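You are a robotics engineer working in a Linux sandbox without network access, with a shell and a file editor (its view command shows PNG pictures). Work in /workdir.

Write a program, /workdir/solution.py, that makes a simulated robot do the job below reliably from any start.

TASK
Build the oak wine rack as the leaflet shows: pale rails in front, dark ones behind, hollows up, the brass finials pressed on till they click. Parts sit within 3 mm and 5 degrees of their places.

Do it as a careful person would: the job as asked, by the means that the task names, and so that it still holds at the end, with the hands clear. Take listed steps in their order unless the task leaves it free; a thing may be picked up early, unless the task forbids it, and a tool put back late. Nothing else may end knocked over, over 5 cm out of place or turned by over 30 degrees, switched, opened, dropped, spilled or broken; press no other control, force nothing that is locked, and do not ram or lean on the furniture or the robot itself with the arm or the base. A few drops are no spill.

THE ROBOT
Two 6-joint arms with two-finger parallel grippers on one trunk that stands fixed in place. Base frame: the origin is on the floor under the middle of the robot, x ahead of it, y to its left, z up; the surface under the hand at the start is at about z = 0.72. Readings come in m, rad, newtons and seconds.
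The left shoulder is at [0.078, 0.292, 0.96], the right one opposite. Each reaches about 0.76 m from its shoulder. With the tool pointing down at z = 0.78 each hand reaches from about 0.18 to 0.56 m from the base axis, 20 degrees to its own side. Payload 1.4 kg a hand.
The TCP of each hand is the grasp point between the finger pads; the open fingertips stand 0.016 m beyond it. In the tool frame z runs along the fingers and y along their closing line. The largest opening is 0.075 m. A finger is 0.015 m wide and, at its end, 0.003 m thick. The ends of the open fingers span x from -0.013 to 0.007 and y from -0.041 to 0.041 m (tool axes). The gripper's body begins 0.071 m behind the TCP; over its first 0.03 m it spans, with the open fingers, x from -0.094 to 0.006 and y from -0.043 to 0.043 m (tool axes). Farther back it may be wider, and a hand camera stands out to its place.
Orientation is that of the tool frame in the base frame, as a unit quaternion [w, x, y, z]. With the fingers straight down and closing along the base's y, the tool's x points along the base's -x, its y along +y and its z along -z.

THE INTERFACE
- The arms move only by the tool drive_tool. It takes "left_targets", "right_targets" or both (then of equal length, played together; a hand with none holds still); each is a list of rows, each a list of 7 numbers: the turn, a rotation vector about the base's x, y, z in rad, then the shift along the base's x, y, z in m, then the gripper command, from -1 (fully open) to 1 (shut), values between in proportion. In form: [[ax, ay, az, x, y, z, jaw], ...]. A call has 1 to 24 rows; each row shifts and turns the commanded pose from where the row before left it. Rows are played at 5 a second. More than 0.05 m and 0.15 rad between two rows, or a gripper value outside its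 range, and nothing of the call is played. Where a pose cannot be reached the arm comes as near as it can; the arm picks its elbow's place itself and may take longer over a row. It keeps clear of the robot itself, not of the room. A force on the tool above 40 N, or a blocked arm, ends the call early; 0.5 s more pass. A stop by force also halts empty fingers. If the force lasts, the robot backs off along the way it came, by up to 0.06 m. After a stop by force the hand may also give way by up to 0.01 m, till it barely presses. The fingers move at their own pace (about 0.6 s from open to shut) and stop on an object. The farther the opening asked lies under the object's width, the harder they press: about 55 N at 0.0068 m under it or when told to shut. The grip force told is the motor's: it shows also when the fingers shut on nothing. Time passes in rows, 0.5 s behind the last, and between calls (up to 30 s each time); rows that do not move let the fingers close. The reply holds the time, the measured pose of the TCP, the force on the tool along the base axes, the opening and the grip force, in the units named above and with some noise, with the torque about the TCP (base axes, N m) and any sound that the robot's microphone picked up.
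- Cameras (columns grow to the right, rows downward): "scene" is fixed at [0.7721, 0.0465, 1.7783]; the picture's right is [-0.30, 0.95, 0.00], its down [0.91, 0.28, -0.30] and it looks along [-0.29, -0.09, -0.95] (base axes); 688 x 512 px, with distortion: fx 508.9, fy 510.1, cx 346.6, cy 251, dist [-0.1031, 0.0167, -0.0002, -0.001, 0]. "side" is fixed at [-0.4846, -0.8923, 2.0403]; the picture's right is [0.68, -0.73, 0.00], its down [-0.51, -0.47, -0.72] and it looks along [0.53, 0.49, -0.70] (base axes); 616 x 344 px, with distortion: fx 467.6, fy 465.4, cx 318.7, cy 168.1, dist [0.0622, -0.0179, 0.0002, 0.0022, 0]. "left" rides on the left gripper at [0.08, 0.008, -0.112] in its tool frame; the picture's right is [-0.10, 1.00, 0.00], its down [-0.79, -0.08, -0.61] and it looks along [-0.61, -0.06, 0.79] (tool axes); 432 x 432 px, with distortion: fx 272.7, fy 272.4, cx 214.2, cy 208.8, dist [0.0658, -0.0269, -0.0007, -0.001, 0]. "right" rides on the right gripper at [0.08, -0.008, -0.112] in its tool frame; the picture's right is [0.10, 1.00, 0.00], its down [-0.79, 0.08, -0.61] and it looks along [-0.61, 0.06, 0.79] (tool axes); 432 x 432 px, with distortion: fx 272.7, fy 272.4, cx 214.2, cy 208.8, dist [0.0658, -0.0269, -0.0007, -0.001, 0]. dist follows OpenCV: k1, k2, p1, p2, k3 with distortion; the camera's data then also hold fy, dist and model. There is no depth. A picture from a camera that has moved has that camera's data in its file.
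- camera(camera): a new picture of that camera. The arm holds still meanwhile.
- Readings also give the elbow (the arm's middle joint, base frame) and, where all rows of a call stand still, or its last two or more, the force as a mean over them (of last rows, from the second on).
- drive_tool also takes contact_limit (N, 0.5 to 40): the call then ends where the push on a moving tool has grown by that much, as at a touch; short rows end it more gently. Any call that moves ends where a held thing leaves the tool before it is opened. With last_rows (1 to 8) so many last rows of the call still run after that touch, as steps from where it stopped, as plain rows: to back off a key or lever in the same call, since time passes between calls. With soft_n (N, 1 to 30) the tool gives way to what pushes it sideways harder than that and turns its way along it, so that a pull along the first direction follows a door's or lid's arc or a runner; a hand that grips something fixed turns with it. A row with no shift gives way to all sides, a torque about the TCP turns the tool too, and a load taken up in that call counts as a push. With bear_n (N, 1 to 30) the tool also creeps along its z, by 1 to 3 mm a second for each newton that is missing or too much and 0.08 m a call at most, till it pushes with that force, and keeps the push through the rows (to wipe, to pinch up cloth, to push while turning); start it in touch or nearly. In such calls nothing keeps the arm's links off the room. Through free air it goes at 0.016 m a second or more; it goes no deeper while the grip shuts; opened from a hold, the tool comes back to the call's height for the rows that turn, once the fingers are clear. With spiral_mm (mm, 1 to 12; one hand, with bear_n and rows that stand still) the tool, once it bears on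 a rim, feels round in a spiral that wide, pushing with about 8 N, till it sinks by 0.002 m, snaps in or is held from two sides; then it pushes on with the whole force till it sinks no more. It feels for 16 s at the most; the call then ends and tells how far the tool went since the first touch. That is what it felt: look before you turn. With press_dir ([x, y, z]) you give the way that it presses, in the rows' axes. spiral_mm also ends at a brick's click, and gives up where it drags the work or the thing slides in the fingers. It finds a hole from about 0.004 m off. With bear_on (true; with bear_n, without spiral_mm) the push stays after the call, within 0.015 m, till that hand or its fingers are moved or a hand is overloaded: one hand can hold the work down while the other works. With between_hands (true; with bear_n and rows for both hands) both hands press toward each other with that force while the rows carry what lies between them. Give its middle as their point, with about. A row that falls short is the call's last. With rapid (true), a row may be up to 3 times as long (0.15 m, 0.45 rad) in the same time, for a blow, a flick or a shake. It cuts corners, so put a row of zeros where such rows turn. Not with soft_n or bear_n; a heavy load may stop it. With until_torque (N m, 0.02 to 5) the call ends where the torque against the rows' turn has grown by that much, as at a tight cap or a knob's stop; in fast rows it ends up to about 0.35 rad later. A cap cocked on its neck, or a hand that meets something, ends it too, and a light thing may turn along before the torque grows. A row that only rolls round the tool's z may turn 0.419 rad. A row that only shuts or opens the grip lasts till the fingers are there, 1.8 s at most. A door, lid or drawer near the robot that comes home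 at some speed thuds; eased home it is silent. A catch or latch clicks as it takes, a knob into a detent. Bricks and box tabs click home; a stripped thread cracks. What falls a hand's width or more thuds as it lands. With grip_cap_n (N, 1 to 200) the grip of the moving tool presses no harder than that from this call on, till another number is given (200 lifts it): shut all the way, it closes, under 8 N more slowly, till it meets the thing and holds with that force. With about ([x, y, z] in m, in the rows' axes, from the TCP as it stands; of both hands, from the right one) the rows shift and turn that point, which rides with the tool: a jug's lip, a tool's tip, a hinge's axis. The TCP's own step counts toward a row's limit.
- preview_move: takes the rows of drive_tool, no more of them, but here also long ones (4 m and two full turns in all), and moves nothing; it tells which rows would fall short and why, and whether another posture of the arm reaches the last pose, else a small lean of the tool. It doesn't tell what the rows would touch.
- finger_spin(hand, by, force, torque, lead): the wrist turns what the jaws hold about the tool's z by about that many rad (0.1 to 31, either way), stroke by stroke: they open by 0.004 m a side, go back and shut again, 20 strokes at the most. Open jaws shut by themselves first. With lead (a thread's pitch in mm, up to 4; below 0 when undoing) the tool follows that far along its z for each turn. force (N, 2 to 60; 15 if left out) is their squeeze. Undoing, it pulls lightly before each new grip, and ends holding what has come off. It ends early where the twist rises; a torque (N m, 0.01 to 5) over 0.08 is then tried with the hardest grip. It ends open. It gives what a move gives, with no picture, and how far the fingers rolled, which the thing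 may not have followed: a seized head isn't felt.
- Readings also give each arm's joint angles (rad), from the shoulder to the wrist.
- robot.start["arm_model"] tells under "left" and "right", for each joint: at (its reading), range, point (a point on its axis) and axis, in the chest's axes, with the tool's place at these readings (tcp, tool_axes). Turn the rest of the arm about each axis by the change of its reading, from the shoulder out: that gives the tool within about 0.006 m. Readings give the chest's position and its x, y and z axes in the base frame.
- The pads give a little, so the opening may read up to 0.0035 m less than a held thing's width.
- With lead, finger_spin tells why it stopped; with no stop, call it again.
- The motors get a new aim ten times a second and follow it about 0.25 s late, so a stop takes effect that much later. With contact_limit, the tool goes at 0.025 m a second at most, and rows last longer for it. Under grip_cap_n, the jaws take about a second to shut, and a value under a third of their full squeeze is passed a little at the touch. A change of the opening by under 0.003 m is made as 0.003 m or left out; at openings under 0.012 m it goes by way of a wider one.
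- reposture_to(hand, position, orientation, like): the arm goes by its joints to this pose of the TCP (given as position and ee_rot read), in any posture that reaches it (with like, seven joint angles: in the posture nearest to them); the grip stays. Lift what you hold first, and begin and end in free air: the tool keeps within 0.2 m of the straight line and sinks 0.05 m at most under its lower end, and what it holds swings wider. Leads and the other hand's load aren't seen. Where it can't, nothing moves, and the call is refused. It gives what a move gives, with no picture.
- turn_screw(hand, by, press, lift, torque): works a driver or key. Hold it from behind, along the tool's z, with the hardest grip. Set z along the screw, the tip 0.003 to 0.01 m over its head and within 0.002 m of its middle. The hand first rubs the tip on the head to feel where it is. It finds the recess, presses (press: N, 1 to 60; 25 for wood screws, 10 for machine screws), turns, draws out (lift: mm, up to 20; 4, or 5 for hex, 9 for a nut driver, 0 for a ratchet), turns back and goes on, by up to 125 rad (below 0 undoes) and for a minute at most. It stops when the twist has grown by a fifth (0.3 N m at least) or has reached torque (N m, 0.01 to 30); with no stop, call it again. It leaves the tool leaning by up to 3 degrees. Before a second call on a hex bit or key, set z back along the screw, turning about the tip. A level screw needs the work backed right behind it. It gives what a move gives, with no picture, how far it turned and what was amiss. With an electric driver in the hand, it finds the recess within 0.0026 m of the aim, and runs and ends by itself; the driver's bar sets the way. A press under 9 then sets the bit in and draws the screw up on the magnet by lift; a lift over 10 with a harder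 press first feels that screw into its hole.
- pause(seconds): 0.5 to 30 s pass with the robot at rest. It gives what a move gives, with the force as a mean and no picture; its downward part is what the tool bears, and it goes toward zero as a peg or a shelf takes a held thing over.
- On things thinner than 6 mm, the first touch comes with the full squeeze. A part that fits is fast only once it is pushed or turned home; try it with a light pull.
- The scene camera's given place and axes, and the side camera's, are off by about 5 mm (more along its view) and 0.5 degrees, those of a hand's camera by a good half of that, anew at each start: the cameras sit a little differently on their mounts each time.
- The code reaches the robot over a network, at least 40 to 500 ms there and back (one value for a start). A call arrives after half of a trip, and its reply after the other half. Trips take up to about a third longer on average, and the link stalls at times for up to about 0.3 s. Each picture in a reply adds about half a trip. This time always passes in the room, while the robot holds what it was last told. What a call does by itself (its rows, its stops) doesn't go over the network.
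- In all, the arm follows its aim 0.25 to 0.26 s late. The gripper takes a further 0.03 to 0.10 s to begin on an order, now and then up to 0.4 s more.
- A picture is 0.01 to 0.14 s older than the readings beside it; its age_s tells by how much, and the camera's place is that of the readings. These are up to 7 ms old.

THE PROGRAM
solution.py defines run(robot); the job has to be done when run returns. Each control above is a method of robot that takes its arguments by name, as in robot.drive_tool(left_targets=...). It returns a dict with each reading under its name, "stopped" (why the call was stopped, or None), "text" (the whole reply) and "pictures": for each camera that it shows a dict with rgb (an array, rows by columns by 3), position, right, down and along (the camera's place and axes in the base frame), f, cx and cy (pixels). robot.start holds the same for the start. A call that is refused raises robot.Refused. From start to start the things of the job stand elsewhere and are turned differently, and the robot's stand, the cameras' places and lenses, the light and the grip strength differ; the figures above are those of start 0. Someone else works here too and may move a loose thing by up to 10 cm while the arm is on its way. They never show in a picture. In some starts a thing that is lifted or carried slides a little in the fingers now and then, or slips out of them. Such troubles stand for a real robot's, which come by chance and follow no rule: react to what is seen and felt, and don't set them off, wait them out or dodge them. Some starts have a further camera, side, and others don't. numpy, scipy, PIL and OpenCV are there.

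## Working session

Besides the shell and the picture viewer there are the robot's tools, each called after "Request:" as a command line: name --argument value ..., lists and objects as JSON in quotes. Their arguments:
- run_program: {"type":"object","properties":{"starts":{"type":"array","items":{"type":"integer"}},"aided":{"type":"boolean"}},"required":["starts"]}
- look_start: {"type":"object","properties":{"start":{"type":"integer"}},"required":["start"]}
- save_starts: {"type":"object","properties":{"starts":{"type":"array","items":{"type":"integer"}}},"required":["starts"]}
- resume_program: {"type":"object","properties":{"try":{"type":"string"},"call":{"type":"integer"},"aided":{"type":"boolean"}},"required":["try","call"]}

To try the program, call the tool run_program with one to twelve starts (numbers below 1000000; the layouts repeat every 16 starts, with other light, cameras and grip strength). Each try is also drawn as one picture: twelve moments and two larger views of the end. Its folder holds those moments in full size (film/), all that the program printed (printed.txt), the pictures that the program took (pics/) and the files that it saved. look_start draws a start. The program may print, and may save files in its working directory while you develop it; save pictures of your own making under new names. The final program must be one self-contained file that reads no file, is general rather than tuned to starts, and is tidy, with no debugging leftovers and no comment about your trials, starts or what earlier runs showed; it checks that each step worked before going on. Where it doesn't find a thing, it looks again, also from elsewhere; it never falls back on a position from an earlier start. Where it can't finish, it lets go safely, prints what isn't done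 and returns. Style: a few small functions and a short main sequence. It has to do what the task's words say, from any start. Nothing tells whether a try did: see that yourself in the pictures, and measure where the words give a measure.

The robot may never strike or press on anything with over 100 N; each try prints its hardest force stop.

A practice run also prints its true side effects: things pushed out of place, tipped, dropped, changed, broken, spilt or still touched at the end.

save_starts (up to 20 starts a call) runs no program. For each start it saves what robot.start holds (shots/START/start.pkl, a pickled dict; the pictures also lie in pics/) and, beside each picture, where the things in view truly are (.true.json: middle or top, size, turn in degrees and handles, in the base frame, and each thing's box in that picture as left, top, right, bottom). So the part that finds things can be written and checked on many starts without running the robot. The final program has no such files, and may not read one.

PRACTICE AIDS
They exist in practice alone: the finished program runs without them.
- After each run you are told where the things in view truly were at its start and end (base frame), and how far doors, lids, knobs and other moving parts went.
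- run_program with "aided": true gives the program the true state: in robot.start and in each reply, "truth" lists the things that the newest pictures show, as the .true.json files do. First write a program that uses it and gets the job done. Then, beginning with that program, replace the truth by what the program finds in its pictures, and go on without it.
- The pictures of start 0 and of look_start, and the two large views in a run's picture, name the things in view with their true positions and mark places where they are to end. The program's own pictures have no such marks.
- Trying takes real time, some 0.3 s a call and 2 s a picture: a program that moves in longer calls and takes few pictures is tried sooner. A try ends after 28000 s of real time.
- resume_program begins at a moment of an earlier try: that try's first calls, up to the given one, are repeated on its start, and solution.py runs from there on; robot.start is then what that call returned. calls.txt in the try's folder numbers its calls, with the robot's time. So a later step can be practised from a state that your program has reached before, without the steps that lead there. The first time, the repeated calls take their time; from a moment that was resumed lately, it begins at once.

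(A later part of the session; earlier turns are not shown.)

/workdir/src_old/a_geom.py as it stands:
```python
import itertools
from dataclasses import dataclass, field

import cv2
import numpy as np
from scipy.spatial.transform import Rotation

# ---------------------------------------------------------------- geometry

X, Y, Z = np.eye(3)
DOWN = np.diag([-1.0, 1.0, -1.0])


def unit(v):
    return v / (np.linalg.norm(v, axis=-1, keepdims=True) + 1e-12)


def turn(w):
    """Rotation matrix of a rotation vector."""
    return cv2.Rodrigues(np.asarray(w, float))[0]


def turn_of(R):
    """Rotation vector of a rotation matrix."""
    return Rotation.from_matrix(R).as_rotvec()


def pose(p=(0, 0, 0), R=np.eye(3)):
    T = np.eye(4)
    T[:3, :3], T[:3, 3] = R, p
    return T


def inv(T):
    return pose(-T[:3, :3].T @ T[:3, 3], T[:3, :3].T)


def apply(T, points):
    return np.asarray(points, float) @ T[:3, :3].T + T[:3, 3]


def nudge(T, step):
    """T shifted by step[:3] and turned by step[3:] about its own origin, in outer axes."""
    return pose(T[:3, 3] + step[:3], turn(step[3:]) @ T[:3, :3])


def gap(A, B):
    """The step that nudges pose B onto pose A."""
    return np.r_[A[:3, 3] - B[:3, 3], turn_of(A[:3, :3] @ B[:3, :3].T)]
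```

```bash
cd /workdir && ls && wc -l src/*
```

```text
__pycache__
dev.py
dev0.py
dry.py
dv.py
ed.py
exp_direct.py
exp_full.py
exp_press.py
fits.pkl
fits2.pkl
geo_fit.py
kin0.py
lib.py
lib0.py
lv.py
mont.py
pics
runs
shots
solution.py
src
src_old
start0
t1.py
t10.py
t11.py
t12.py
t13.py
t14.py
t15.py
t16.py
t17.py
t18.py
t19.py
t2.py
t20.py
t21.py
t3.py
t4.py
t5.py
t6.py
t7.py
t8.py
t9.py
v
   69 src/a_geom.py
  208 src/b_shapes.py
  192 src/c_vision.py
  120 src/d_belief.py
   41 src/e_kit.py
   87 src/f_body.py
  106 src/g_arm.py
  213 src/h_rig.py
  123 src/h_search.py
  161 src/i_plan.py
  271 src/j_skills.py
  203 src/k_job.py
 1794 total
```

```bash
cd /workdir && cat src/a_geom.py src/b_shapes.py src/e_kit.py
```

```text
"""Builds the oak wine rack: three tiers of rails on posts, two side ties and four finials.

The arms are soft and their readings are some degrees off, so every pose comes from the pictures:
a model of the kit is fitted to the edges that the cameras show, and the same fit calibrates the arms.
"""
import contextlib
import functools
import itertools
from dataclasses import dataclass, field

import cv2
import numpy as np
from scipy.spatial import ConvexHull, cKDTree
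from scipy.spatial.transform import Rotation

# ---------------------------------------------------------------- geometry

X, Y, Z = np.eye(3)
DOWN = np.diag([-1.0, 1.0, -1.0])
MM, DEG = 0.001, np.pi / 180


def unit(v):
    return v / (np.linalg.norm(v, axis=-1, keepdims=True) + 1e-12)


def turn(w):
    """Rotation matrix of a rotation vector."""
    return cv2.Rodrigues(np.asarray(w, float))[0]


def turn_of(R):
    """Rotation vector of a rotation matrix."""
    return Rotation.from_matrix(R).as_rotvec()


def pose(p=(0, 0, 0), R=np.eye(3)):
    T = np.eye(4)
    T[:3, :3], T[:3, 3] = R, p
    return T


def inv(T):
    return pose(-T[:3, :3].T @ T[:3, 3], T[:3, :3].T)


def apply(T, points):
    return np.asarray(points, float) @ T[:3, :3].T + T[:3, 3]


def carry(poses, points):
    """The points as each of the poses places them, in one list."""
    return (points @ poses[:, :3, :3].transpose(0, 2, 1) + poses[:, None, :3, 3]).reshape(-1, 3)


def nudge(T, step):
    """T shifted by step[:3] and turned by step[3:] about its own origin, in outer axes."""
    return pose(T[:3, 3] + step[:3], turn(step[3:]) @ T[:3, :3])


def gap(A, B):
    """The step that nudges pose B onto pose A."""
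    return np.r_[A[:3, 3] - B[:3, 3], turn_of(A[:3, :3] @ B[:3, :3].T)]


def spread(shift, angle, R=np.eye(3)):
    """Covariance of a pose from its deviations along and about the axes R."""
    both = np.kron(np.eye(2), R)
    return both @ np.diag(np.r_[np.ones(3) * shift, np.ones(3) * angle] ** 2) @ both.T
# ---------------------------------------------------------------- shapes

PALETTE = {"grey": (140, 140, 135), "green": (112, 132, 72), "pale": (240, 198, 150), "dark": (150, 98, 66),
           "oak": (215, 145, 78), "brass": (225, 180, 75), "table": (212, 178, 125), "hole": (45, 30, 15),
           "black": (45, 43, 43)}


def line(a, b):
    return np.linspace(a, b, max(3, int(np.linalg.norm(np.subtract(b, a)) / MM + 0.37)))


def ring(centre, u, v):
    angle = np.linspace(0, 2 * np.pi, max(24, int(2 * np.pi * np.linalg.norm(u) / MM)))[:, None]
    return centre + np.cos(angle) * u + np.sin(angle) * v


def beads(lines):
    """Rows of point, step to the next point and number on its polyline."""
    rows = [np.c_[(p[1:] + p[:-1]) / 2, np.diff(p, axis=0), np.arange(len(p) - 1) - len(p) // 2] for p in lines]
    return np.vstack(rows + [np.zeros((0, 7))])


class Solid:
    """The space within some planes and, if it has a radius, round a centre or an axis; less its cuts."""

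    def __init__(self, corners, colour, planes=np.zeros((0, 4)), radius=0.0, axis=np.zeros(3), creases=(), cuts=()):
        self.corners, self.colour, self.planes, self.cuts = np.asarray(corners, float), colour, planes, cuts
        self.radius, self.axis, self.creases = radius, axis, creases
        self.centre = (self.corners.min(0) + self.corners.max(0)) / 2
        self.reach = np.linalg.norm(self.corners - self.centre, axis=1).max()
        self.radial = np.eye(3) - np.outer(axis, axis)

    def span(self, origin, rays):
        """Where each ray enters and leaves, and the normal where it enters."""
        near, far, normal = np.full(len(rays), -9.0), np.full(len(rays), 9.0), np.zeros_like(rays)
        if self.radius:
            d, c = rays @ self.radial, (origin - self.centre) @ self.radial
            a, b = (d * d).sum(1) + 1e-12, d @ c
            disc = b * b - a * (c @ c - self.radius ** 2)
            root = np.sqrt(np.maximum(disc, 0))
            near, far = (-b - root) / a, np.where(disc > 0, (root - b) / a, -9.0)
            normal = (c + near[:, None] * d) / self.radius
        if len(self.planes):
            facing = rays @ self.planes[:, :3].T + 1e-12
            t = -(self.planes[:, :3] @ origin + self.planes[:, 3]) / facing
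            enter = np.where(facing < 0, t, -9.0)
            normal = np.where(enter.max(1, keepdims=True) > near[:, None], self.planes[enter.argmax(1), :3], normal)
            near, far = np.maximum(near, enter.max(1)), np.minimum(far, np.where(facing > 0, t, 9.0).min(1))
        return near, far, normal

    def hit(self, origin, rays):
        """Distance, normal and colour of the first surface on each ray."""
        near, far, normal = self.span(origin, rays)
        colour = np.tile(np.array(PALETTE[self.colour], float), (len(rays), 1))
        for cut in self.cuts:
            enter, leave, _ = cut.span(origin, rays)
            inside = (enter < near + 1e-5) & (near < leave)
            near = np.where(inside, leave + 1e-5, near)
            normal[inside] = unit((cut.centre - origin - near[inside, None] * rays[inside]) @ cut.radial)
            colour[inside] = PALETTE[cut.colour]
        return np.where((near < far) & (near > 0), near, np.inf), normal, colour

    def distance(self, points):
        """How far each point is outside at least, cuts aside; below zero inside."""
        outside = points @ self.planes[:, :3].T + self.planes[:, 3]
        if self.radius:
            outside = np.c_[outside, np.linalg.norm((points - self.centre) @ self.radial, axis=1) - self.radius]
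        if self.radius or len(self.planes) == 6:
            return np.minimum(outside.max(1), 0) + np.linalg.norm(np.maximum(outside, 0), axis=1)
        return outside.max(1)

    def hull_points(self):
        if self.axis.any():
            return np.vstack([crease[::4] for crease in self.creases])
        if self.radius:
            return self.centre + self.radius * unit(np.array([d for d in itertools.product((-1, 0, 1), repeat=3) if any(d)]))
        return self.corners

    def outline(self, eye):
        """The rounded edges as seen from eye, as polylines."""
        sight = (eye - self.centre) @ self.radial
        out, ratio = unit(sight), min(self.radius / (np.linalg.norm(sight) + 1e-9), 0.99)
        foot, width = self.centre + self.radius * ratio * out, self.radius * np.sqrt(1 - ratio ** 2)
        u = unit(np.cross(out, self.axis + [1e-6, 2e-6, 3e-6]))
        if not self.axis.any():
            return [ring(foot, width * u, width * np.cross(out, u))]
        along = self.axis * np.ptp(self.corners @ self.axis) / 2
        return [line(foot + s * width * u - along, foot + s * width * u + along) for s in (-1, 1)]


def convex(corners, colour, cuts=()):
    hull = ConvexHull(corners)
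    creases = [line(*hull.points[np.delete(face, k)]) for i, face in enumerate(hull.simplices)
               for k, j in enumerate(hull.neighbors[i])
               if j > i and hull.equations[i, :3] @ hull.equations[j, :3] < 0.999]
    planes = np.unique(hull.equations.round(7) + 0.0, axis=0)
    return Solid(corners, colour, planes, creases=creases, cuts=cuts)


def box(x, y, z, colour, cuts=()):
    """A box between pairs of bounds, in mm."""
    return convex(np.array(list(itertools.product(x, y, z))) * MM, colour, cuts)


def rod(a, b, radius, colour="hole", cuts=()):
    """A cylinder along one of the axes, from a to b, in mm."""
    a, b, radius = np.array(a) * MM, np.array(b) * MM, radius * MM
    axis = unit(b - a)
    u, v = np.roll(axis, 1) * radius, np.roll(axis, 2) * radius
    corners = [end + s * u + t * v for end in (a, b) for s in (-1, 1) for t in (-1, 1)]
    planes = np.array([[*-axis, axis @ a], [*axis, -axis @ b]])
    return Solid(corners, colour, planes, radius, axis, [ring(a, u, v), ring(b, u, v)], cuts)


def ball(centre, radius, colour, top=None):
    """A ball, in mm, with its top cut flat if that is given."""
    centre, radius = np.array(centre) * MM, radius * MM
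    corners = centre + radius * np.vstack([np.eye(3), -np.eye(3)])
    if top is None:
        return Solid(corners, colour, radius=radius)
    flat = np.sqrt(radius ** 2 - (top * MM - centre[2]) ** 2)
    return Solid(corners, colour, np.array([[*Z, -top * MM]]), radius, creases=[ring(Z * top * MM, X * flat, Y * flat)])


class Shape:
    """A union of solids."""

    def __init__(self, solids, lines=()):
        self.solids = solids
        edges = [beads(lines)]
        for solid in solids:
            own = beads(solid.creases)
            for cut in solid.cuts:
                rim = beads(cut.creases)
                own = np.vstack([own[cut.distance(own[:, :3]) > 1e-5], rim[solid.distance(rim[:, :3]) < 1e-5]])
            edges.append(own)
        self.edges = np.vstack(edges)
        self.lows, self.highs = (np.array([f(solid.corners, 0) for solid in solids]) for f in (np.min, np.max))
        self.bounds = np.array(list(itertools.product(*zip(self.lows.min(0), self.highs.max(0)))))

    def edges_from(self, eye):
        rounded = [(solid, beads(solid.outline(eye))) for solid in self.solids if solid.radius]
        return np.vstack([self.edges] + [rows[solid.distance(rows[:, :3]) < 1e-4] for solid, rows in rounded])

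    def distance(self, points):
        return np.min([solid.distance(points) for solid in self.solids], 0)

    def skin(self):
        """Points on the surface, some 7 mm apart; cuts aside."""
        corners, faces = [], []
        for solid in self.solids:
            hull = ConvexHull(solid.hull_points())
            corners.append(hull.points)
            for face in hull.points[hull.simplices]:
                n = int(np.ptp(face, axis=0).max() / (4 * MM)) + 1
                faces.append(np.array([(i, j, n - i - j) for i in range(n + 1) for j in range(n + 1 - i)]) / n @ face)
        points = np.vstack(corners + [self.edges[:, :3]] + faces)
        points = points[self.distance(points) > -0.5 * MM]
        return points[np.unique(np.floor(points / (9 * MM)), axis=0, return_index=True)[1]]


@dataclass(eq=False)
class Thing:
    kind: str
    shape: Shape
    pose: np.ndarray = field(default_factory=pose)
    berth: float = 0.0


def cast(things, origin, rays):
    """Distance, index of the thing, normal and colour of what each ray meets first."""
    dist, index = np.full(len(rays), np.inf), np.full(len(rays), -1)
    normal, colour = np.zeros_like(rays), np.zeros_like(rays)
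    for i, thing in enumerate(things):
        T = thing.pose
        R = T[:3, :3]
        eye, local = apply(inv(T), origin), rays @ R
        for solid in thing.shape.solids:
            sight = solid.centre - eye
            slack = sight @ sight - solid.reach ** 2
            close = np.flatnonzero(local @ sight > (np.sqrt(slack) if slack > 0 else -9))
            if len(close):
                t, n, c = solid.hit(eye, local[close])
                nearer = t < dist[close]
                k = close[nearer]
                dist[k], index[k], normal[k], colour[k] = t[nearer], i, n[nearer] @ R.T, c[nearer]
    return dist, index, normal, colour


def clearance(things, points, radii=0.0, enough=0.02):
    """The least room between the things and balls of these radii round the points, up to enough."""
    least, radii = enough, np.broadcast_to(radii, len(points))
    columns, widest = np.ascontiguousarray(points.T), radii.max()
    first, last = columns.min(1), columns.max(1)
    for thing in things:
        T, slack = thing.pose, widest + max(least, 0) + thing.berth
        corners = apply(T, thing.shape.bounds)
        low, high = corners.min(0) - slack, corners.max(0) + slack
        if (low > last).any() or (high < first).any():
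            continue
        near = np.flatnonzero(((columns > low[:, None]) & (columns < high[:, None])).all(0))
        if len(near):
            local, shape = apply(inv(T), points[near]), thing.shape
            overlap = (shape.lows - slack < local.max(0)).all(1) & (shape.highs + slack > local.min(0)).all(1)
            for k in np.flatnonzero(overlap):
                least = min(least, (shape.solids[k].distance(local) - radii[near]).min() - thing.berth)
    return least
# ---------------------------------------------------------------- the kit (mm, from the leaflet)

PEGS = [(x, y) for x in (80, -80) for y in (110, -110)]


def peg(x, y, foot, top, colour):
    return [rod((x, y, foot), (x, y, top - 2), 5, colour), rod((x, y, top - 2), (x, y, top), 3, colour)]


def base_shape():
    """The mat with the jig, the base board and its dowels; the origin is on the mat under the board's middle."""
    solids = [box((-210, 120), (-374, 374), (-18, 0), "grey"), box((-99.7, 99.7), (-124.7, 124.7), (0, 15.8), "green")]
    for s in (-1, 1):
        solids += [box((s * 101, s * 110), (-14, 14), (0, 8), "pale"), box((-14, 14), (s * 126, s * 135), (0, 8), "pale")]
        for t in (-1, 1):
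            solids += peg(s * 80, t * 110, 15.8, 58, "pale")
            solids += [box((s * 101, s * 110), (t * 101, t * 135), (0, 8), "pale"),
                       box((s * 76, s * 101), (t * 126, t * 135), (0, 8), "pale"),
                       box((-183, -143), (s * 110 + t * 46, s * 110 + t * 54), (0, 9), "pale")]
    return Shape(solids)


def rail_shape(colour, half):
    radius = (half ** 2 + 12 ** 2) / 24
    cuts = [rod((s * 110, 0, -12), (s * 110, 0, 12), 5.5) for s in (-1, 1)]
    cuts += [rod((s * 48, -12, radius), (s * 48, 12, radius), radius, colour) for s in (-1, 1)]
    lips = [line(np.array([x, -12, 12]) * MM, np.array([x, 12, 12]) * MM) for s in (-1, 1) for x in (s * 48 - half, s * 48 + half)]
    return Shape([box((-125, 125), (-12, 12), (-12, 12), colour, cuts)], lips)


BASE = base_shape()
SHAPES = {
    "pale rail": rail_shape("pale", 16.25),
    "dark rail": rail_shape("dark", 28.6),
    "post": Shape([rod((0, 0, -34), (0, 0, 34), 12, "oak", [rod((0, 0, -34), (0, 0, -14), 5.5)]), *peg(0, 0, 34, 76, "oak")]),
    "tie": Shape([box((-92, 92), (-12, 12), (-4, 4), "green", [rod((x, 0, -4), (x, 0, 4), 5.5) for x in (-80, 80)])]),
    "finial": Shape([rod((0, 0, -15), (0, 0, -4.5), 11, "brass", [rod((0, 0, -15), (0, 0, -5), 5.3)]),
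                     rod((0, 0, -4.5), (0, 0, 0.5), 6.5, "brass"), ball((0, 0, 5.5), 10.5, "brass", top=13.3)]),
}
COUNTS = {"dark rail": 3, "pale rail": 3, "post": 8, "tie": 2, "finial": 4}
WEIGHTS = {"pale rail": 0.8, "dark rail": 0.8, "post": 0.2, "tie": 0.2, "finial": 0.3}
```

```bash
cd /workdir && cat src/c_vision.py src/d_belief.py src/f_body.py
```

```text
# ---------------------------------------------------------------- pictures

TO_FEATURES = np.array([[0.2, 0.3, 0.1], [1.1, -1.1, 0.0], [0.0, 0.8, -0.8]], np.float32)
LIGHT = np.array([0.1, 0.0, 0.4])
SEEMING = np.array([0.2, 0.2, 0.4])
TO_TINT = np.array([[1 / 3, 1 / 3, 1 / 3], [1, -1, 0], [0, 1, -1]], np.float32)
TINTS = {"green": [(4.85, -0.08, 0.37), (0.5, 0.06, 0.15)], "pale": [(5.3, 0.14, 0.23), (0.3, 0.06, 0.08)],
         "dark": [(4.65, 0.29, 0.33), (0.5, 0.08, 0.14)], "oak": [(4.7, 0.33, 0.56), (0.5, 0.08, 0.2)],
         "brass": [(4.9, 0.15, 0.58), (0.7, 0.07, 0.22)]}


class View:
    """One picture with its lens and the pose of its camera."""

    def __init__(self, picture, camera=None):
        self.rgb, self.camera = np.asarray(picture["rgb"]), camera
        self.focal = np.array([picture["f"], picture.get("fy", picture["f"])])
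        self.centre = np.array([picture["cx"], picture["cy"]])
        self.dist = np.array(picture.get("dist", np.zeros(5)), float)
        axes = np.array([picture["right"], picture["down"], picture["along"]], float).T
        self.pose = pose(picture["position"], Rotation.from_matrix(axes).as_matrix())
        self.features = self.rgb.astype(np.float32) @ TO_FEATURES.T
        self.free = np.ones(self.rgb.shape[:2], np.uint8)

    def project(self, points):
        """Pixels of points in the base frame; far off the picture for those out of sight."""
        p = apply(inv(self.pose), points)
        x, y = (p[:, :2] / np.maximum(p[:, 2:], 1e-4)).T
        k1, k2, p1, p2, k3 = self.dist
        r2 = np.minimum(x * x + y * y, 1.5)
        k = 1 + r2 * (k1 + r2 * (k2 + r2 * k3))
        bent = np.c_[x * k + 2 * p1 * x * y + p2 * (r2 + 2 * x * x), y * k + p1 * (r2 + 2 * y * y) + 2 * p2 * x * y]
        return np.where(p[:, 2:] > 0.01, np.clip(bent, -9, 9), 9) * self.focal + self.centre

    def rays(self, pixels):
        if not len(pixels):
            return np.zeros((0, 3))
        flat = cv2.undistortPoints(((pixels - self.centre) / self.focal)[:, None], np.eye(3), self.dist)[:, 0]
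        return unit(np.c_[flat, np.ones(len(flat))]) @ self.pose[:3, :3].T

    def sample(self, image, pixels):
        pixels = pixels.astype(np.float32)
        return cv2.remap(image, pixels[..., 0], pixels[..., 1], cv2.INTER_LINEAR, borderMode=cv2.BORDER_REPLICATE)

    def shows(self, pixels, border=4):
        size = np.array(self.free.shape[::-1])
        inside = ((pixels > border) & (pixels < size - 1 - border)).all(1)
        u, v = np.clip(pixels, 0, size - 1).round().astype(int).T
        return inside & (self.free[v, u] > 0)

    def blot(self, image, things, colour=None):
        """Zero what the things, or their solids of one colour, may cover, with some pixels to spare."""
        for thing in things:
            T = thing.pose
            for solid in (solid for solid in thing.shape.solids if colour in (None, solid.colour)):
                is_ball = solid.radius and not solid.axis.any()
                points = apply(T, solid.outline(apply(inv(T), self.pose[:3, 3]))[0][::12] if is_ball else solid.hull_points())
                points = points[apply(inv(self.pose), points)[:, 2] > 0.011]
                if len(points) > 2:
                    hull = cv2.convexHull(self.project(points).round().astype(np.int32))
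                    cv2.fillConvexPoly(image, hull, 0)
                    cv2.polylines(image, [hull], True, 0, 7)
        return image

    def likeness(self, colour):
        """How much each pixel looks like a colour."""
        tint = np.log(self.rgb + np.float32(12)) @ TO_TINT.T
        return np.exp(-0.5 * (((tint - TINTS[colour][0]) / TINTS[colour][1]) ** 2).sum(-1)).astype(np.float32) * self.free

    def expect(self, things, pixels):
        """Index of the thing, normal and colour that the model puts at each pixel."""
        _, index, normal, colour = cast(things, self.pose[:3, 3], self.rays(pixels))
        colour[index < 0], normal[index < 0] = PALETTE["table"], Z
        return index, normal, colour


class Edges:
    """Points on the model's edges that a view should show, and where it does show them."""

    def __init__(self, view, things, spacing=3.0, only=None):
        self.view, self.things, eye = view, things, view.pose[:3, 3]
        rows = [thing.shape.edges_from(apply(inv(thing.pose), eye)) if only in (None, thing) else beads([]) for thing in things]
        owner = np.concatenate([np.full(len(r), i) for i, r in enumerate(rows)])
        points = np.vstack([apply(t.pose, r[:, :3]) for t, r in zip(things, rows)])
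        steps = np.vstack([r[:, 3:6] @ t.pose[:3, :3].T for t, r in zip(things, rows)])
        rows = np.vstack(rows)
        pixels = view.project(points)
        along = view.project(points + steps) - pixels
        stride = 2 ** np.clip(np.round(np.log2(spacing / (np.linalg.norm(along, axis=1) + 1e-6))), 0, 9)
        keep = np.flatnonzero(view.shows(pixels) & (rows[:, 6] % stride == 0))
        sight = points[keep] - eye
        keep = keep[cast(things, eye, unit(sight))[0] > np.linalg.norm(sight, axis=1) - 0.002]
        across = unit(along[keep]) @ [[0, 1], [-1, 0]]
        sides = view.expect(things, np.vstack([pixels[keep] + s * across for s in (-1.5, 1.5)]))
        index, normal, colour = (np.stack(np.split(a, 2)) for a in sides)
        own, lit = (index == owner[keep]) * 1.0, colour * (0.62 + normal @ LIGHT)[..., None]
        shading = (colour[0] == colour[1]).all(1)
        real = own.any(0) & ~(shading & ((normal[0] * normal[1]).sum(1) > 0.75))
        glossy = (normal[..., 2] > 0.7) & (unit(eye - points[keep])[:, 2] < 0.7) & (colour != PALETTE["grey"]).any(-1)
        shiny = np.where(glossy[..., None], 0.4 * lit + 140, lit)
        plain = unit(np.where(shading[:, None], colour[0], lit[1] - lit[0]) @ TO_FEATURES.T) * np.where(shading, 0.7, 1)[:, None]
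        glaring = np.where(glossy.any(0)[:, None], unit((shiny[1] - shiny[0]) @ TO_FEATURES.T), plain)
        self.contrasts = np.stack([plain, glaring, np.where(shading[:, None], -plain, plain)], 2)[real]
        self.local, self.owner, self.across = rows[keep[real], :3], owner[keep[real]], across[real]
        self.shading, self.outward = shading[real], (own[0] - own[1])[real]
        self.found = self.weight = self.reach = None

    def points(self):
        poses = np.array([thing.pose for thing in self.things])[self.owner]
        return np.einsum("nij,nj->ni", poses[:, :3, :3], self.local) + poses[:, :3, 3]

    def owned_by(self, thing):
        return np.array([thing in (None, other) for other in self.things])[self.owner]

    def rise(self, steps):
        """How much of each step of colour is of an expected kind: tops may glare, and shading steps either way."""
        return (steps @ self.contrasts).max(2)

    def search(self, reach):
        """Find across each edge, within its reach in pixels, the step of colour that the model expects."""
        start = self.view.project(self.points())
        self.found, self.weight, self.reach = start, np.zeros(len(start)), reach * np.ones(len(start))
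        if not len(start):
            return
        offsets = np.arange(-int(self.reach.max()) - 2, int(self.reach.max()) + 2.1, 0.5)
        pixels = start[:, None] + offsets[:, None] * self.across[:, None]
        along = (self.across @ [[0, 1], [-1, 0]])[:, None]
        profile = sum(self.view.sample(self.view.features, pixels + s * along) for s in (-1, 0, 1)) / 3
        slope, offsets = profile[:, 4:] - profile[:, :-4], offsets[2:-2]
        rise = self.rise(slope)
        agree = np.clip(rise / (np.linalg.norm(slope, axis=2) + 1), 0, 1)
        peak = (rise[:, 1:-1] >= rise[:, :-2]) & (rise[:, 1:-1] > rise[:, 2:])
        far = np.abs(offsets) / self.reach[:, None]
        score = np.where(peak, (rise * agree ** 2 * np.exp(-0.5 * far ** 2) * (far < 1.2))[:, 1:-1], 0)
        rows, k = np.arange(len(start)), score.argmax(1) + 1
        before, best, after = (rise[rows, k + s] for s in (-1, 0, 1))
        shift = offsets[k] + 0.25 * (after - before) / np.maximum(2 * best - before - after, 1e-3)
        good = (score.max(1) > 2.5) & (agree[rows, k] > 0.45)
        self.found = start + np.where(good, shift, 0)[:, None] * self.across
        self.weight = np.where(good & self.view.shows(self.found, 2), np.clip(best / 20, 0, 1), 0)

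    def misfit(self):
        """Pixels by which each edge was found off the model."""
        return ((self.found - self.view.project(self.points())) * self.across).sum(1)

    def hits(self):
        return (self.weight > 0) & (np.abs(self.misfit()) < 1.2)

    def slopes(self, direction):
        """Pixels by which each point moves in its direction as each number in the belief changes."""
        points, view = self.points(), self.view
        p = apply(inv(view.pose), points)
        a = direction * view.focal / p[:, 2:]
        slope = np.c_[a, -(a * p[:, :2]).sum(1) / p[:, 2]] @ view.pose[:3, :3].T
        relative = np.array([thing.motion() for thing in self.things]) - view.camera.motion()
        return np.einsum("ni,nij->nj", np.c_[slope, np.cross(points, slope)], relative[self.owner])

    def evidence(self, J, left):
        """The normal equations of what is left of the misfit; each thing may seem a bit shifted or swollen."""
        w = self.weight / (self.reach ** 2 / 4 + 2 * left ** 2)
        A = np.c_[J, left]
        total = (A.T * w) @ A
        for own in self.owner == np.unique(self.owner)[:, None]:
            N = np.c_[self.across, self.outward][own]
            B = (N.T * w[own]) @ A[own]
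            total -= B.T @ np.linalg.solve((N.T * w[own]) @ N + np.diag(SEEMING ** -2), B)
        return total

    def votes(self, steps, blur):
        """How much contrast the edges would lie on after each of these steps of the belief."""
        if not len(self.owner):
            return np.zeros(len(steps))
        shifts = np.stack([self.slopes(axis) @ steps.T for axis in np.eye(2)], -1)
        pixels, side = self.view.project(self.points())[:, None] + shifts, 1.2 * blur * self.across[:, None]
        image = cv2.GaussianBlur(self.view.features, (0, 0), blur)
        step = self.view.sample(image, pixels + side) - self.view.sample(image, pixels - side)
        rise = self.rise(step)
        return np.clip(rise * np.abs(rise) / (np.linalg.norm(step, axis=2) + 1) / 20, -0.5, 1).sum(0)


class FingerEdges(Edges):
    """The outer edges of the dark fingers in their own camera's view."""

    def __init__(self, view, arm):
        corners = np.array([[6.1, 0, 13.9], [6.1, 2.4, 13.9], [6.1, 7.2, -12.5], [6.1, 25.1, -56.1]]) * MM + Y * arm.opening / 2
        shares = [np.linspace(0.4, 0.6, 3), np.linspace(0.08, 0.92, 14), np.linspace(0.08, 0.85, 22)]
        rows = np.array([[*(a + (b - a) * share), *unit(b - a) * MM] for a, b, some in zip(corners, corners[1:], shares) for share in some])
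        rows = np.vstack([rows, rows * [1, -1, 1, -1, 1, -1]])
        self.view, self.things, self.local, self.owner = view, [arm], rows[:, :3], np.zeros(len(rows), int)
        along = view.project(apply(arm.pose, rows[:, :3] + rows[:, 3:])) - view.project(self.points())
        self.across, self.contrasts = unit(along) @ [[0, -1], [1, 0]], np.tile([[1.0], [0.1], [0.1]], (len(rows), 1, 1))
        self.shading, self.outward = np.zeros(len(rows), bool), np.zeros(len(rows))
# ---------------------------------------------------------------- estimation


class Belief:
    """One Gaussian over everything that the pictures correct, six numbers to a slot."""

    def __init__(self, slots):
        self.mean, self.cov, self.used = np.zeros(6 * slots), np.zeros((6 * slots, 6 * slots)), 0

    def slot(self, cov):
        self.used += 6
        slot = slice(self.used - 6, self.used)
        self.fade(slot, 0, cov)
        return slot

    def fade(self, slot, keep, cov):
        """Keep only a share of what a slot has learnt, and add uncertainty."""
        self.mean[slot] *= keep
        self.cov[slot] *= keep
        self.cov[:, slot] *= keep
        self.cov[slot, slot] += cov

    def fix(self, slot):
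        """Take a slot as exact from now on, and all else relative to it."""
        self.cov = self.cov - self.cov[:, slot] @ np.linalg.pinv(self.cov[slot, slot], 1e-9) @ self.cov[slot]


class Frame:
    """A thing or camera with an uncertain pose, at rest or riding on a carrier."""

    def __init__(self, belief, guess, cov, carrier=None, kind=None, shape=None):
        self.belief, self.kind, self.shape, self.slot = belief, kind, shape, belief.slot(cov)
        self.guess, self.carrier = guess, carrier

    def reset(self, guess, cov, carrier=None):
        self.belief.fade(self.slot, 0, cov)
        self.guess, self.carrier = guess, carrier

    def loosen(self, cov):
        self.belief.fade(self.slot, 1, cov)

    @property
    def local(self):
        return nudge(self.guess, self.belief.mean[self.slot])

    @property
    def pose(self):
        return self.carrier.pose @ self.local if self.carrier else self.local

    def motion(self):
        """The frame's twist about the origin for a change of each number in the belief."""
        twists = self.carrier.motion() if self.carrier else np.zeros((6, len(self.belief.mean)))
        R = self.carrier.pose[:3, :3] if self.carrier else np.eye(3)
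        twists[:, self.slot] = np.block([[R, np.cross(self.pose[:3, 3], R.T).T], [0 * R, R]])
        return twists


def fit(belief, views, trace, reaches, start=0.0):
    """Correct the belief, beginning start away from it, till the model's edges lie on those in the views."""
    prior, cov = belief.mean, belief.cov
    belief.mean = prior + start
    for reach in reaches:
        for view in views:
            view.pose = view.camera.pose
        edges = [trace(view, 5 if reach > 5 else 3) for view in views]
        slopes = [e.slopes(e.across) for e in edges]
        for e, J in zip(edges, slopes):
            e.search(np.minimum(reach, 2 + 3 * np.sqrt(np.abs(((J @ cov) * J).sum(1)))))
        misfits, begun = [e.misfit() for e in edges], belief.mean
        for _ in range(4):
            total = sum(e.evidence(J, misfit - J @ (belief.mean - begun)) for e, J, misfit in zip(edges, slopes, misfits))
            H, pull = total[:-1, :-1], total[:-1, -1]
            posterior = np.linalg.solve(np.eye(len(H)) + cov @ H, cov)
            belief.mean = prior + posterior @ (pull + H @ (belief.mean - prior))
    belief.cov = (posterior + posterior.T) / 2
    for view in views:
        view.pose = view.camera.pose
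    return edges


def support(edges, thing=None, enough=20):
    """The share of a thing's edges between colours that was found in place, or None if few were in view."""
    hits = np.concatenate([e.hits()[e.owned_by(thing) & ~e.shading] for e in edges])
    return hits.mean() if len(hits) >= enough else None


def rough_step(belief, views, things, random):
    """A step of the belief, within its uncertainty, that brings the model near the edges in the views."""
    edges = [Edges(view, things, 10) for view in views]
    values, vectors = np.linalg.eigh(belief.cov)
    steps = np.zeros((1, len(values)))
    for size, blur in ((1, 5), (0.4, 3.5), (0.2, 2.5)):
        noise = (random.normal(size=(800, len(values))) * np.sqrt(np.abs(values))) @ vectors.T
        steps = np.vstack([steps, steps[np.arange(800) % len(steps)] + size * noise])
        steps = steps[np.argsort(-sum(e.votes(steps, blur) for e in edges))[:8]]
    return steps[0]


def best_fit(belief, views, things, watched=(), doubts=(), tries=4):
    """Fit, and again with growing doubts about some slots while a view or a watched thing agrees badly."""
    mean, cov, results = belief.mean, belief.cov, []
    random = np.random.default_rng(0)
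    for k in range(tries):
        belief.mean, belief.cov = mean.copy(), cov.copy()
        for slot, doubt in doubts:
            belief.fade(slot, 1, k ** 2 * doubt)
        for view in views:
            view.pose = view.camera.pose
        start = rough_step(belief, views, things, random) if k else 0.0
        edges = fit(belief, views, lambda view, spacing: Edges(view, things, spacing), (12, 7, 4, 2.5, 2), start)
        shares = [s for s in [support([e]) for e in edges] + [support(edges, thing) for thing in watched] if s is not None]
        results.append((np.mean(shares or [0]) - 0.015 * k, belief.mean, belief.cov, edges))
        if min(shares, default=1) > 0.65:
            break
    _, belief.mean, belief.cov, edges = max(results, key=lambda result: result[0])
    if min((s for e in edges if (s := support([e])) is not None), default=0) < 0.55:
        belief.mean, belief.cov = mean, cov
    for view in views:
        view.pose = view.camera.pose
    return edges
# ---------------------------------------------------------------- the robot's body

AXES = np.array([Z, Y, Y, Y, Z, X])
LINKS = np.array([[20, 0, 0], [0, 0, 264], [245, 0, 60], [74, 0, 0], [0, 0, 0], [166.3, 0, -44]]) * MM
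TOOL = np.array([-Z, Y, X]).T
LIMITS = np.array([[-2.5, -1.53, -1.33, -1.535, -1.535, -2.059], [2.5, 2.05, 1.48, 1.535, 1.535, 2.059]])
PLAY = np.array([3.5, 1, 1, 1, 2.5, 1.5]) * 1e-3
BALLS = np.array([(1, 0, 0, z, 38) for z in (0, 55, 110, 165, 215)] + [(2, 0, 0, 0, 52), (2, 35, 0, 45, 45)]
                 + [(2, x, 0, 60, 36) for x in (85, 125, 165, 205)]
                 + [(3, 0, 0, 0, 44), (3, 40, 0, 30, 35), (3, 74, 0, 62, 40), (4, 0, 0, 0, 40), (4, 40, 0, 0, 36)]
                 + [(6, 84, 0, -116, 22), (6, 56, 0, -108, 12), (6, 38, 0, -106, 12), (6, 20, 0, -106, 12)])
FINGER = [[(6.5, 0, 16), (-7, 0, 16), (6.5, 3, 16), (-7, 3, 16), (6.5, 0, -12), (-28, 0, -12), (6.5, 7.5, -12), (-28, 7.5, -12)],
          [(6.5, 0, -12), (-28, 0, -12), (6.5, 7.5, -12), (-28, 7.5, -12), (6.5, 25, -56), (-70, 25, -56),
           (6.5, 0, -75), (-72, 0, -75), (6.5, 25, -75), (-72, 25, -75)]]


def link_poses(q):
    """The poses of the six links and the tool at rows of joint angles, seen from the arm's foot."""
    q = np.atleast_2d(q)
    poses, R, p = np.tile(np.eye(4), (7, len(q), 1, 1)), np.eye(3), np.zeros(3)
    for i, axis in enumerate(AXES):
        R = R @ Rotation.from_rotvec(q[:, i, None] * axis).as_matrix()
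        poses[i, :, :3, :3], poses[i, :, :3, 3] = R, p
        p = p + R @ LINKS[i]
    poses[6, :, :3, :3], poses[6, :, :3, 3] = R @ TOOL, p
    return poses


def jacobian(links, point):
    """Shift of a point that rides with the tool, and its turn, per radian of each joint."""
    axes = np.einsum("nij,nj->ni", links[:6, :3, :3], AXES)
    return np.c_[np.cross(axes, point - links[:6, :3, 3]), axes].T


def solve_joints(tools):
    """Rows of joint angles for tool poses seen from the arm's foot; NaN out of reach."""
    R = tools[..., :3, :3] @ TOOL.T
    x, y, z = np.moveaxis(tools[..., :3, 3] - R @ LINKS[5], -1, 0)
    swing = np.arctan2(y, x)
    c, s = np.cos(swing)[..., None], np.sin(swing)[..., None]
    ahead, side = c * R[..., 0, :] + s * R[..., 1, :], c * R[..., 1, :] - s * R[..., 0, :]
    pitch, yaw = np.arctan2(-R[..., 2, 0], ahead[..., 0]), np.arcsin(np.clip(side[..., 0], -1, 1))
    x, z = np.hypot(x, y) - LINKS[0, 0] - LINKS[3, 0] * np.cos(pitch), z + LINKS[3, 0] * np.sin(pitch)
    upper, fore = LINKS[1, 2], np.linalg.norm(LINKS[2])
    with np.errstate(invalid="ignore"):
        bend = np.arccos((x * x + z * z - upper ** 2 - fore ** 2) / (2 * upper * fore))
    shoulder = np.arctan2(x, z) - np.arctan2(fore * np.sin(bend), upper + fore * np.cos(bend))
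    elbow = bend - np.arctan2(LINKS[2, 0], LINKS[2, 2])
    return np.stack([swing, shoulder, elbow, pitch - shoulder - elbow, yaw, np.arctan2(-side[..., 2], side[..., 1])], -1)


def gravity(q):
    """Roughly the torque of the arm's weight on each joint, in shares of its largest."""
    upper, fore, pitch = (q[..., 1:k].sum(-1) for k in (2, 3, 4))
    wrist = np.cos(pitch) * (0.5 + 0.5 * np.cos(q[..., 4]))
    elbow = 0.7 * np.cos(fore - 0.24) + 0.3 * wrist
    yaw = -np.sin(pitch) * np.sin(q[..., 4])
    return np.stack([0 * upper, 0.55 * np.sin(upper) + 0.45 * elbow, elbow, wrist, yaw, 0 * upper], -1)


def margin(q):
    """How far rows of joint angles are from the nearest limit."""
    return np.nan_to_num(np.minimum(q - LIMITS[0], LIMITS[1] - q).min(-1), nan=-9.0)


@functools.lru_cache(None)
def jaw_shape(opening):
    """The gripper at an opening in mm, in the tool's frame."""
    fingers = [convex((np.array(piece) + [0, opening / 2, 0]) * [MM, s * MM, MM], "black") for piece in FINGER for s in (-1, 1)]
    return Shape(fingers + [box((-94, 6), (-43, 43), (-101, -63), "black")])


@functools.lru_cache(None)
def hand_points(opening):
    """Rows of centre and radius for balls that outline the gripper and its camera."""
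    jaws = jaw_shape(opening)
    points = np.vstack([jaws.skin[jaws.skin[:, 2] > -0.1], *[solid.corners for solid in jaws.solids]])
    return np.vstack([np.c_[points, np.zeros(len(points))], BALLS[BALLS[:, 0] == 6, 1:] * MM])


LINK_SHAPES = {i: Shape([ball(row[1:4], row[4], "black") for row in BALLS if row[0] == i]) for i in (1, 2, 3, 4, 6)}
LAG = np.array([4.5, 18, 11, 9, 9, 5]) * 1e-3
JERK = np.array([1.2, 3, 3, 2.5, 2, 2]) * 1e-3
STIFFNESS = np.array([80, 80, 80, 10, 10, 10])
DRIFT = np.array([2, 2, 2, 3, 3, 3]) * 1e-3
SAG = np.array([0, 1, 1, 1, 0.5, 0]) * DEG
STAND = Shape([box((-100, 158), (-450, 450), (-140, -70), "black"), rod((-45, 0, -900), (-45, 0, 650), 50, "black")])
```

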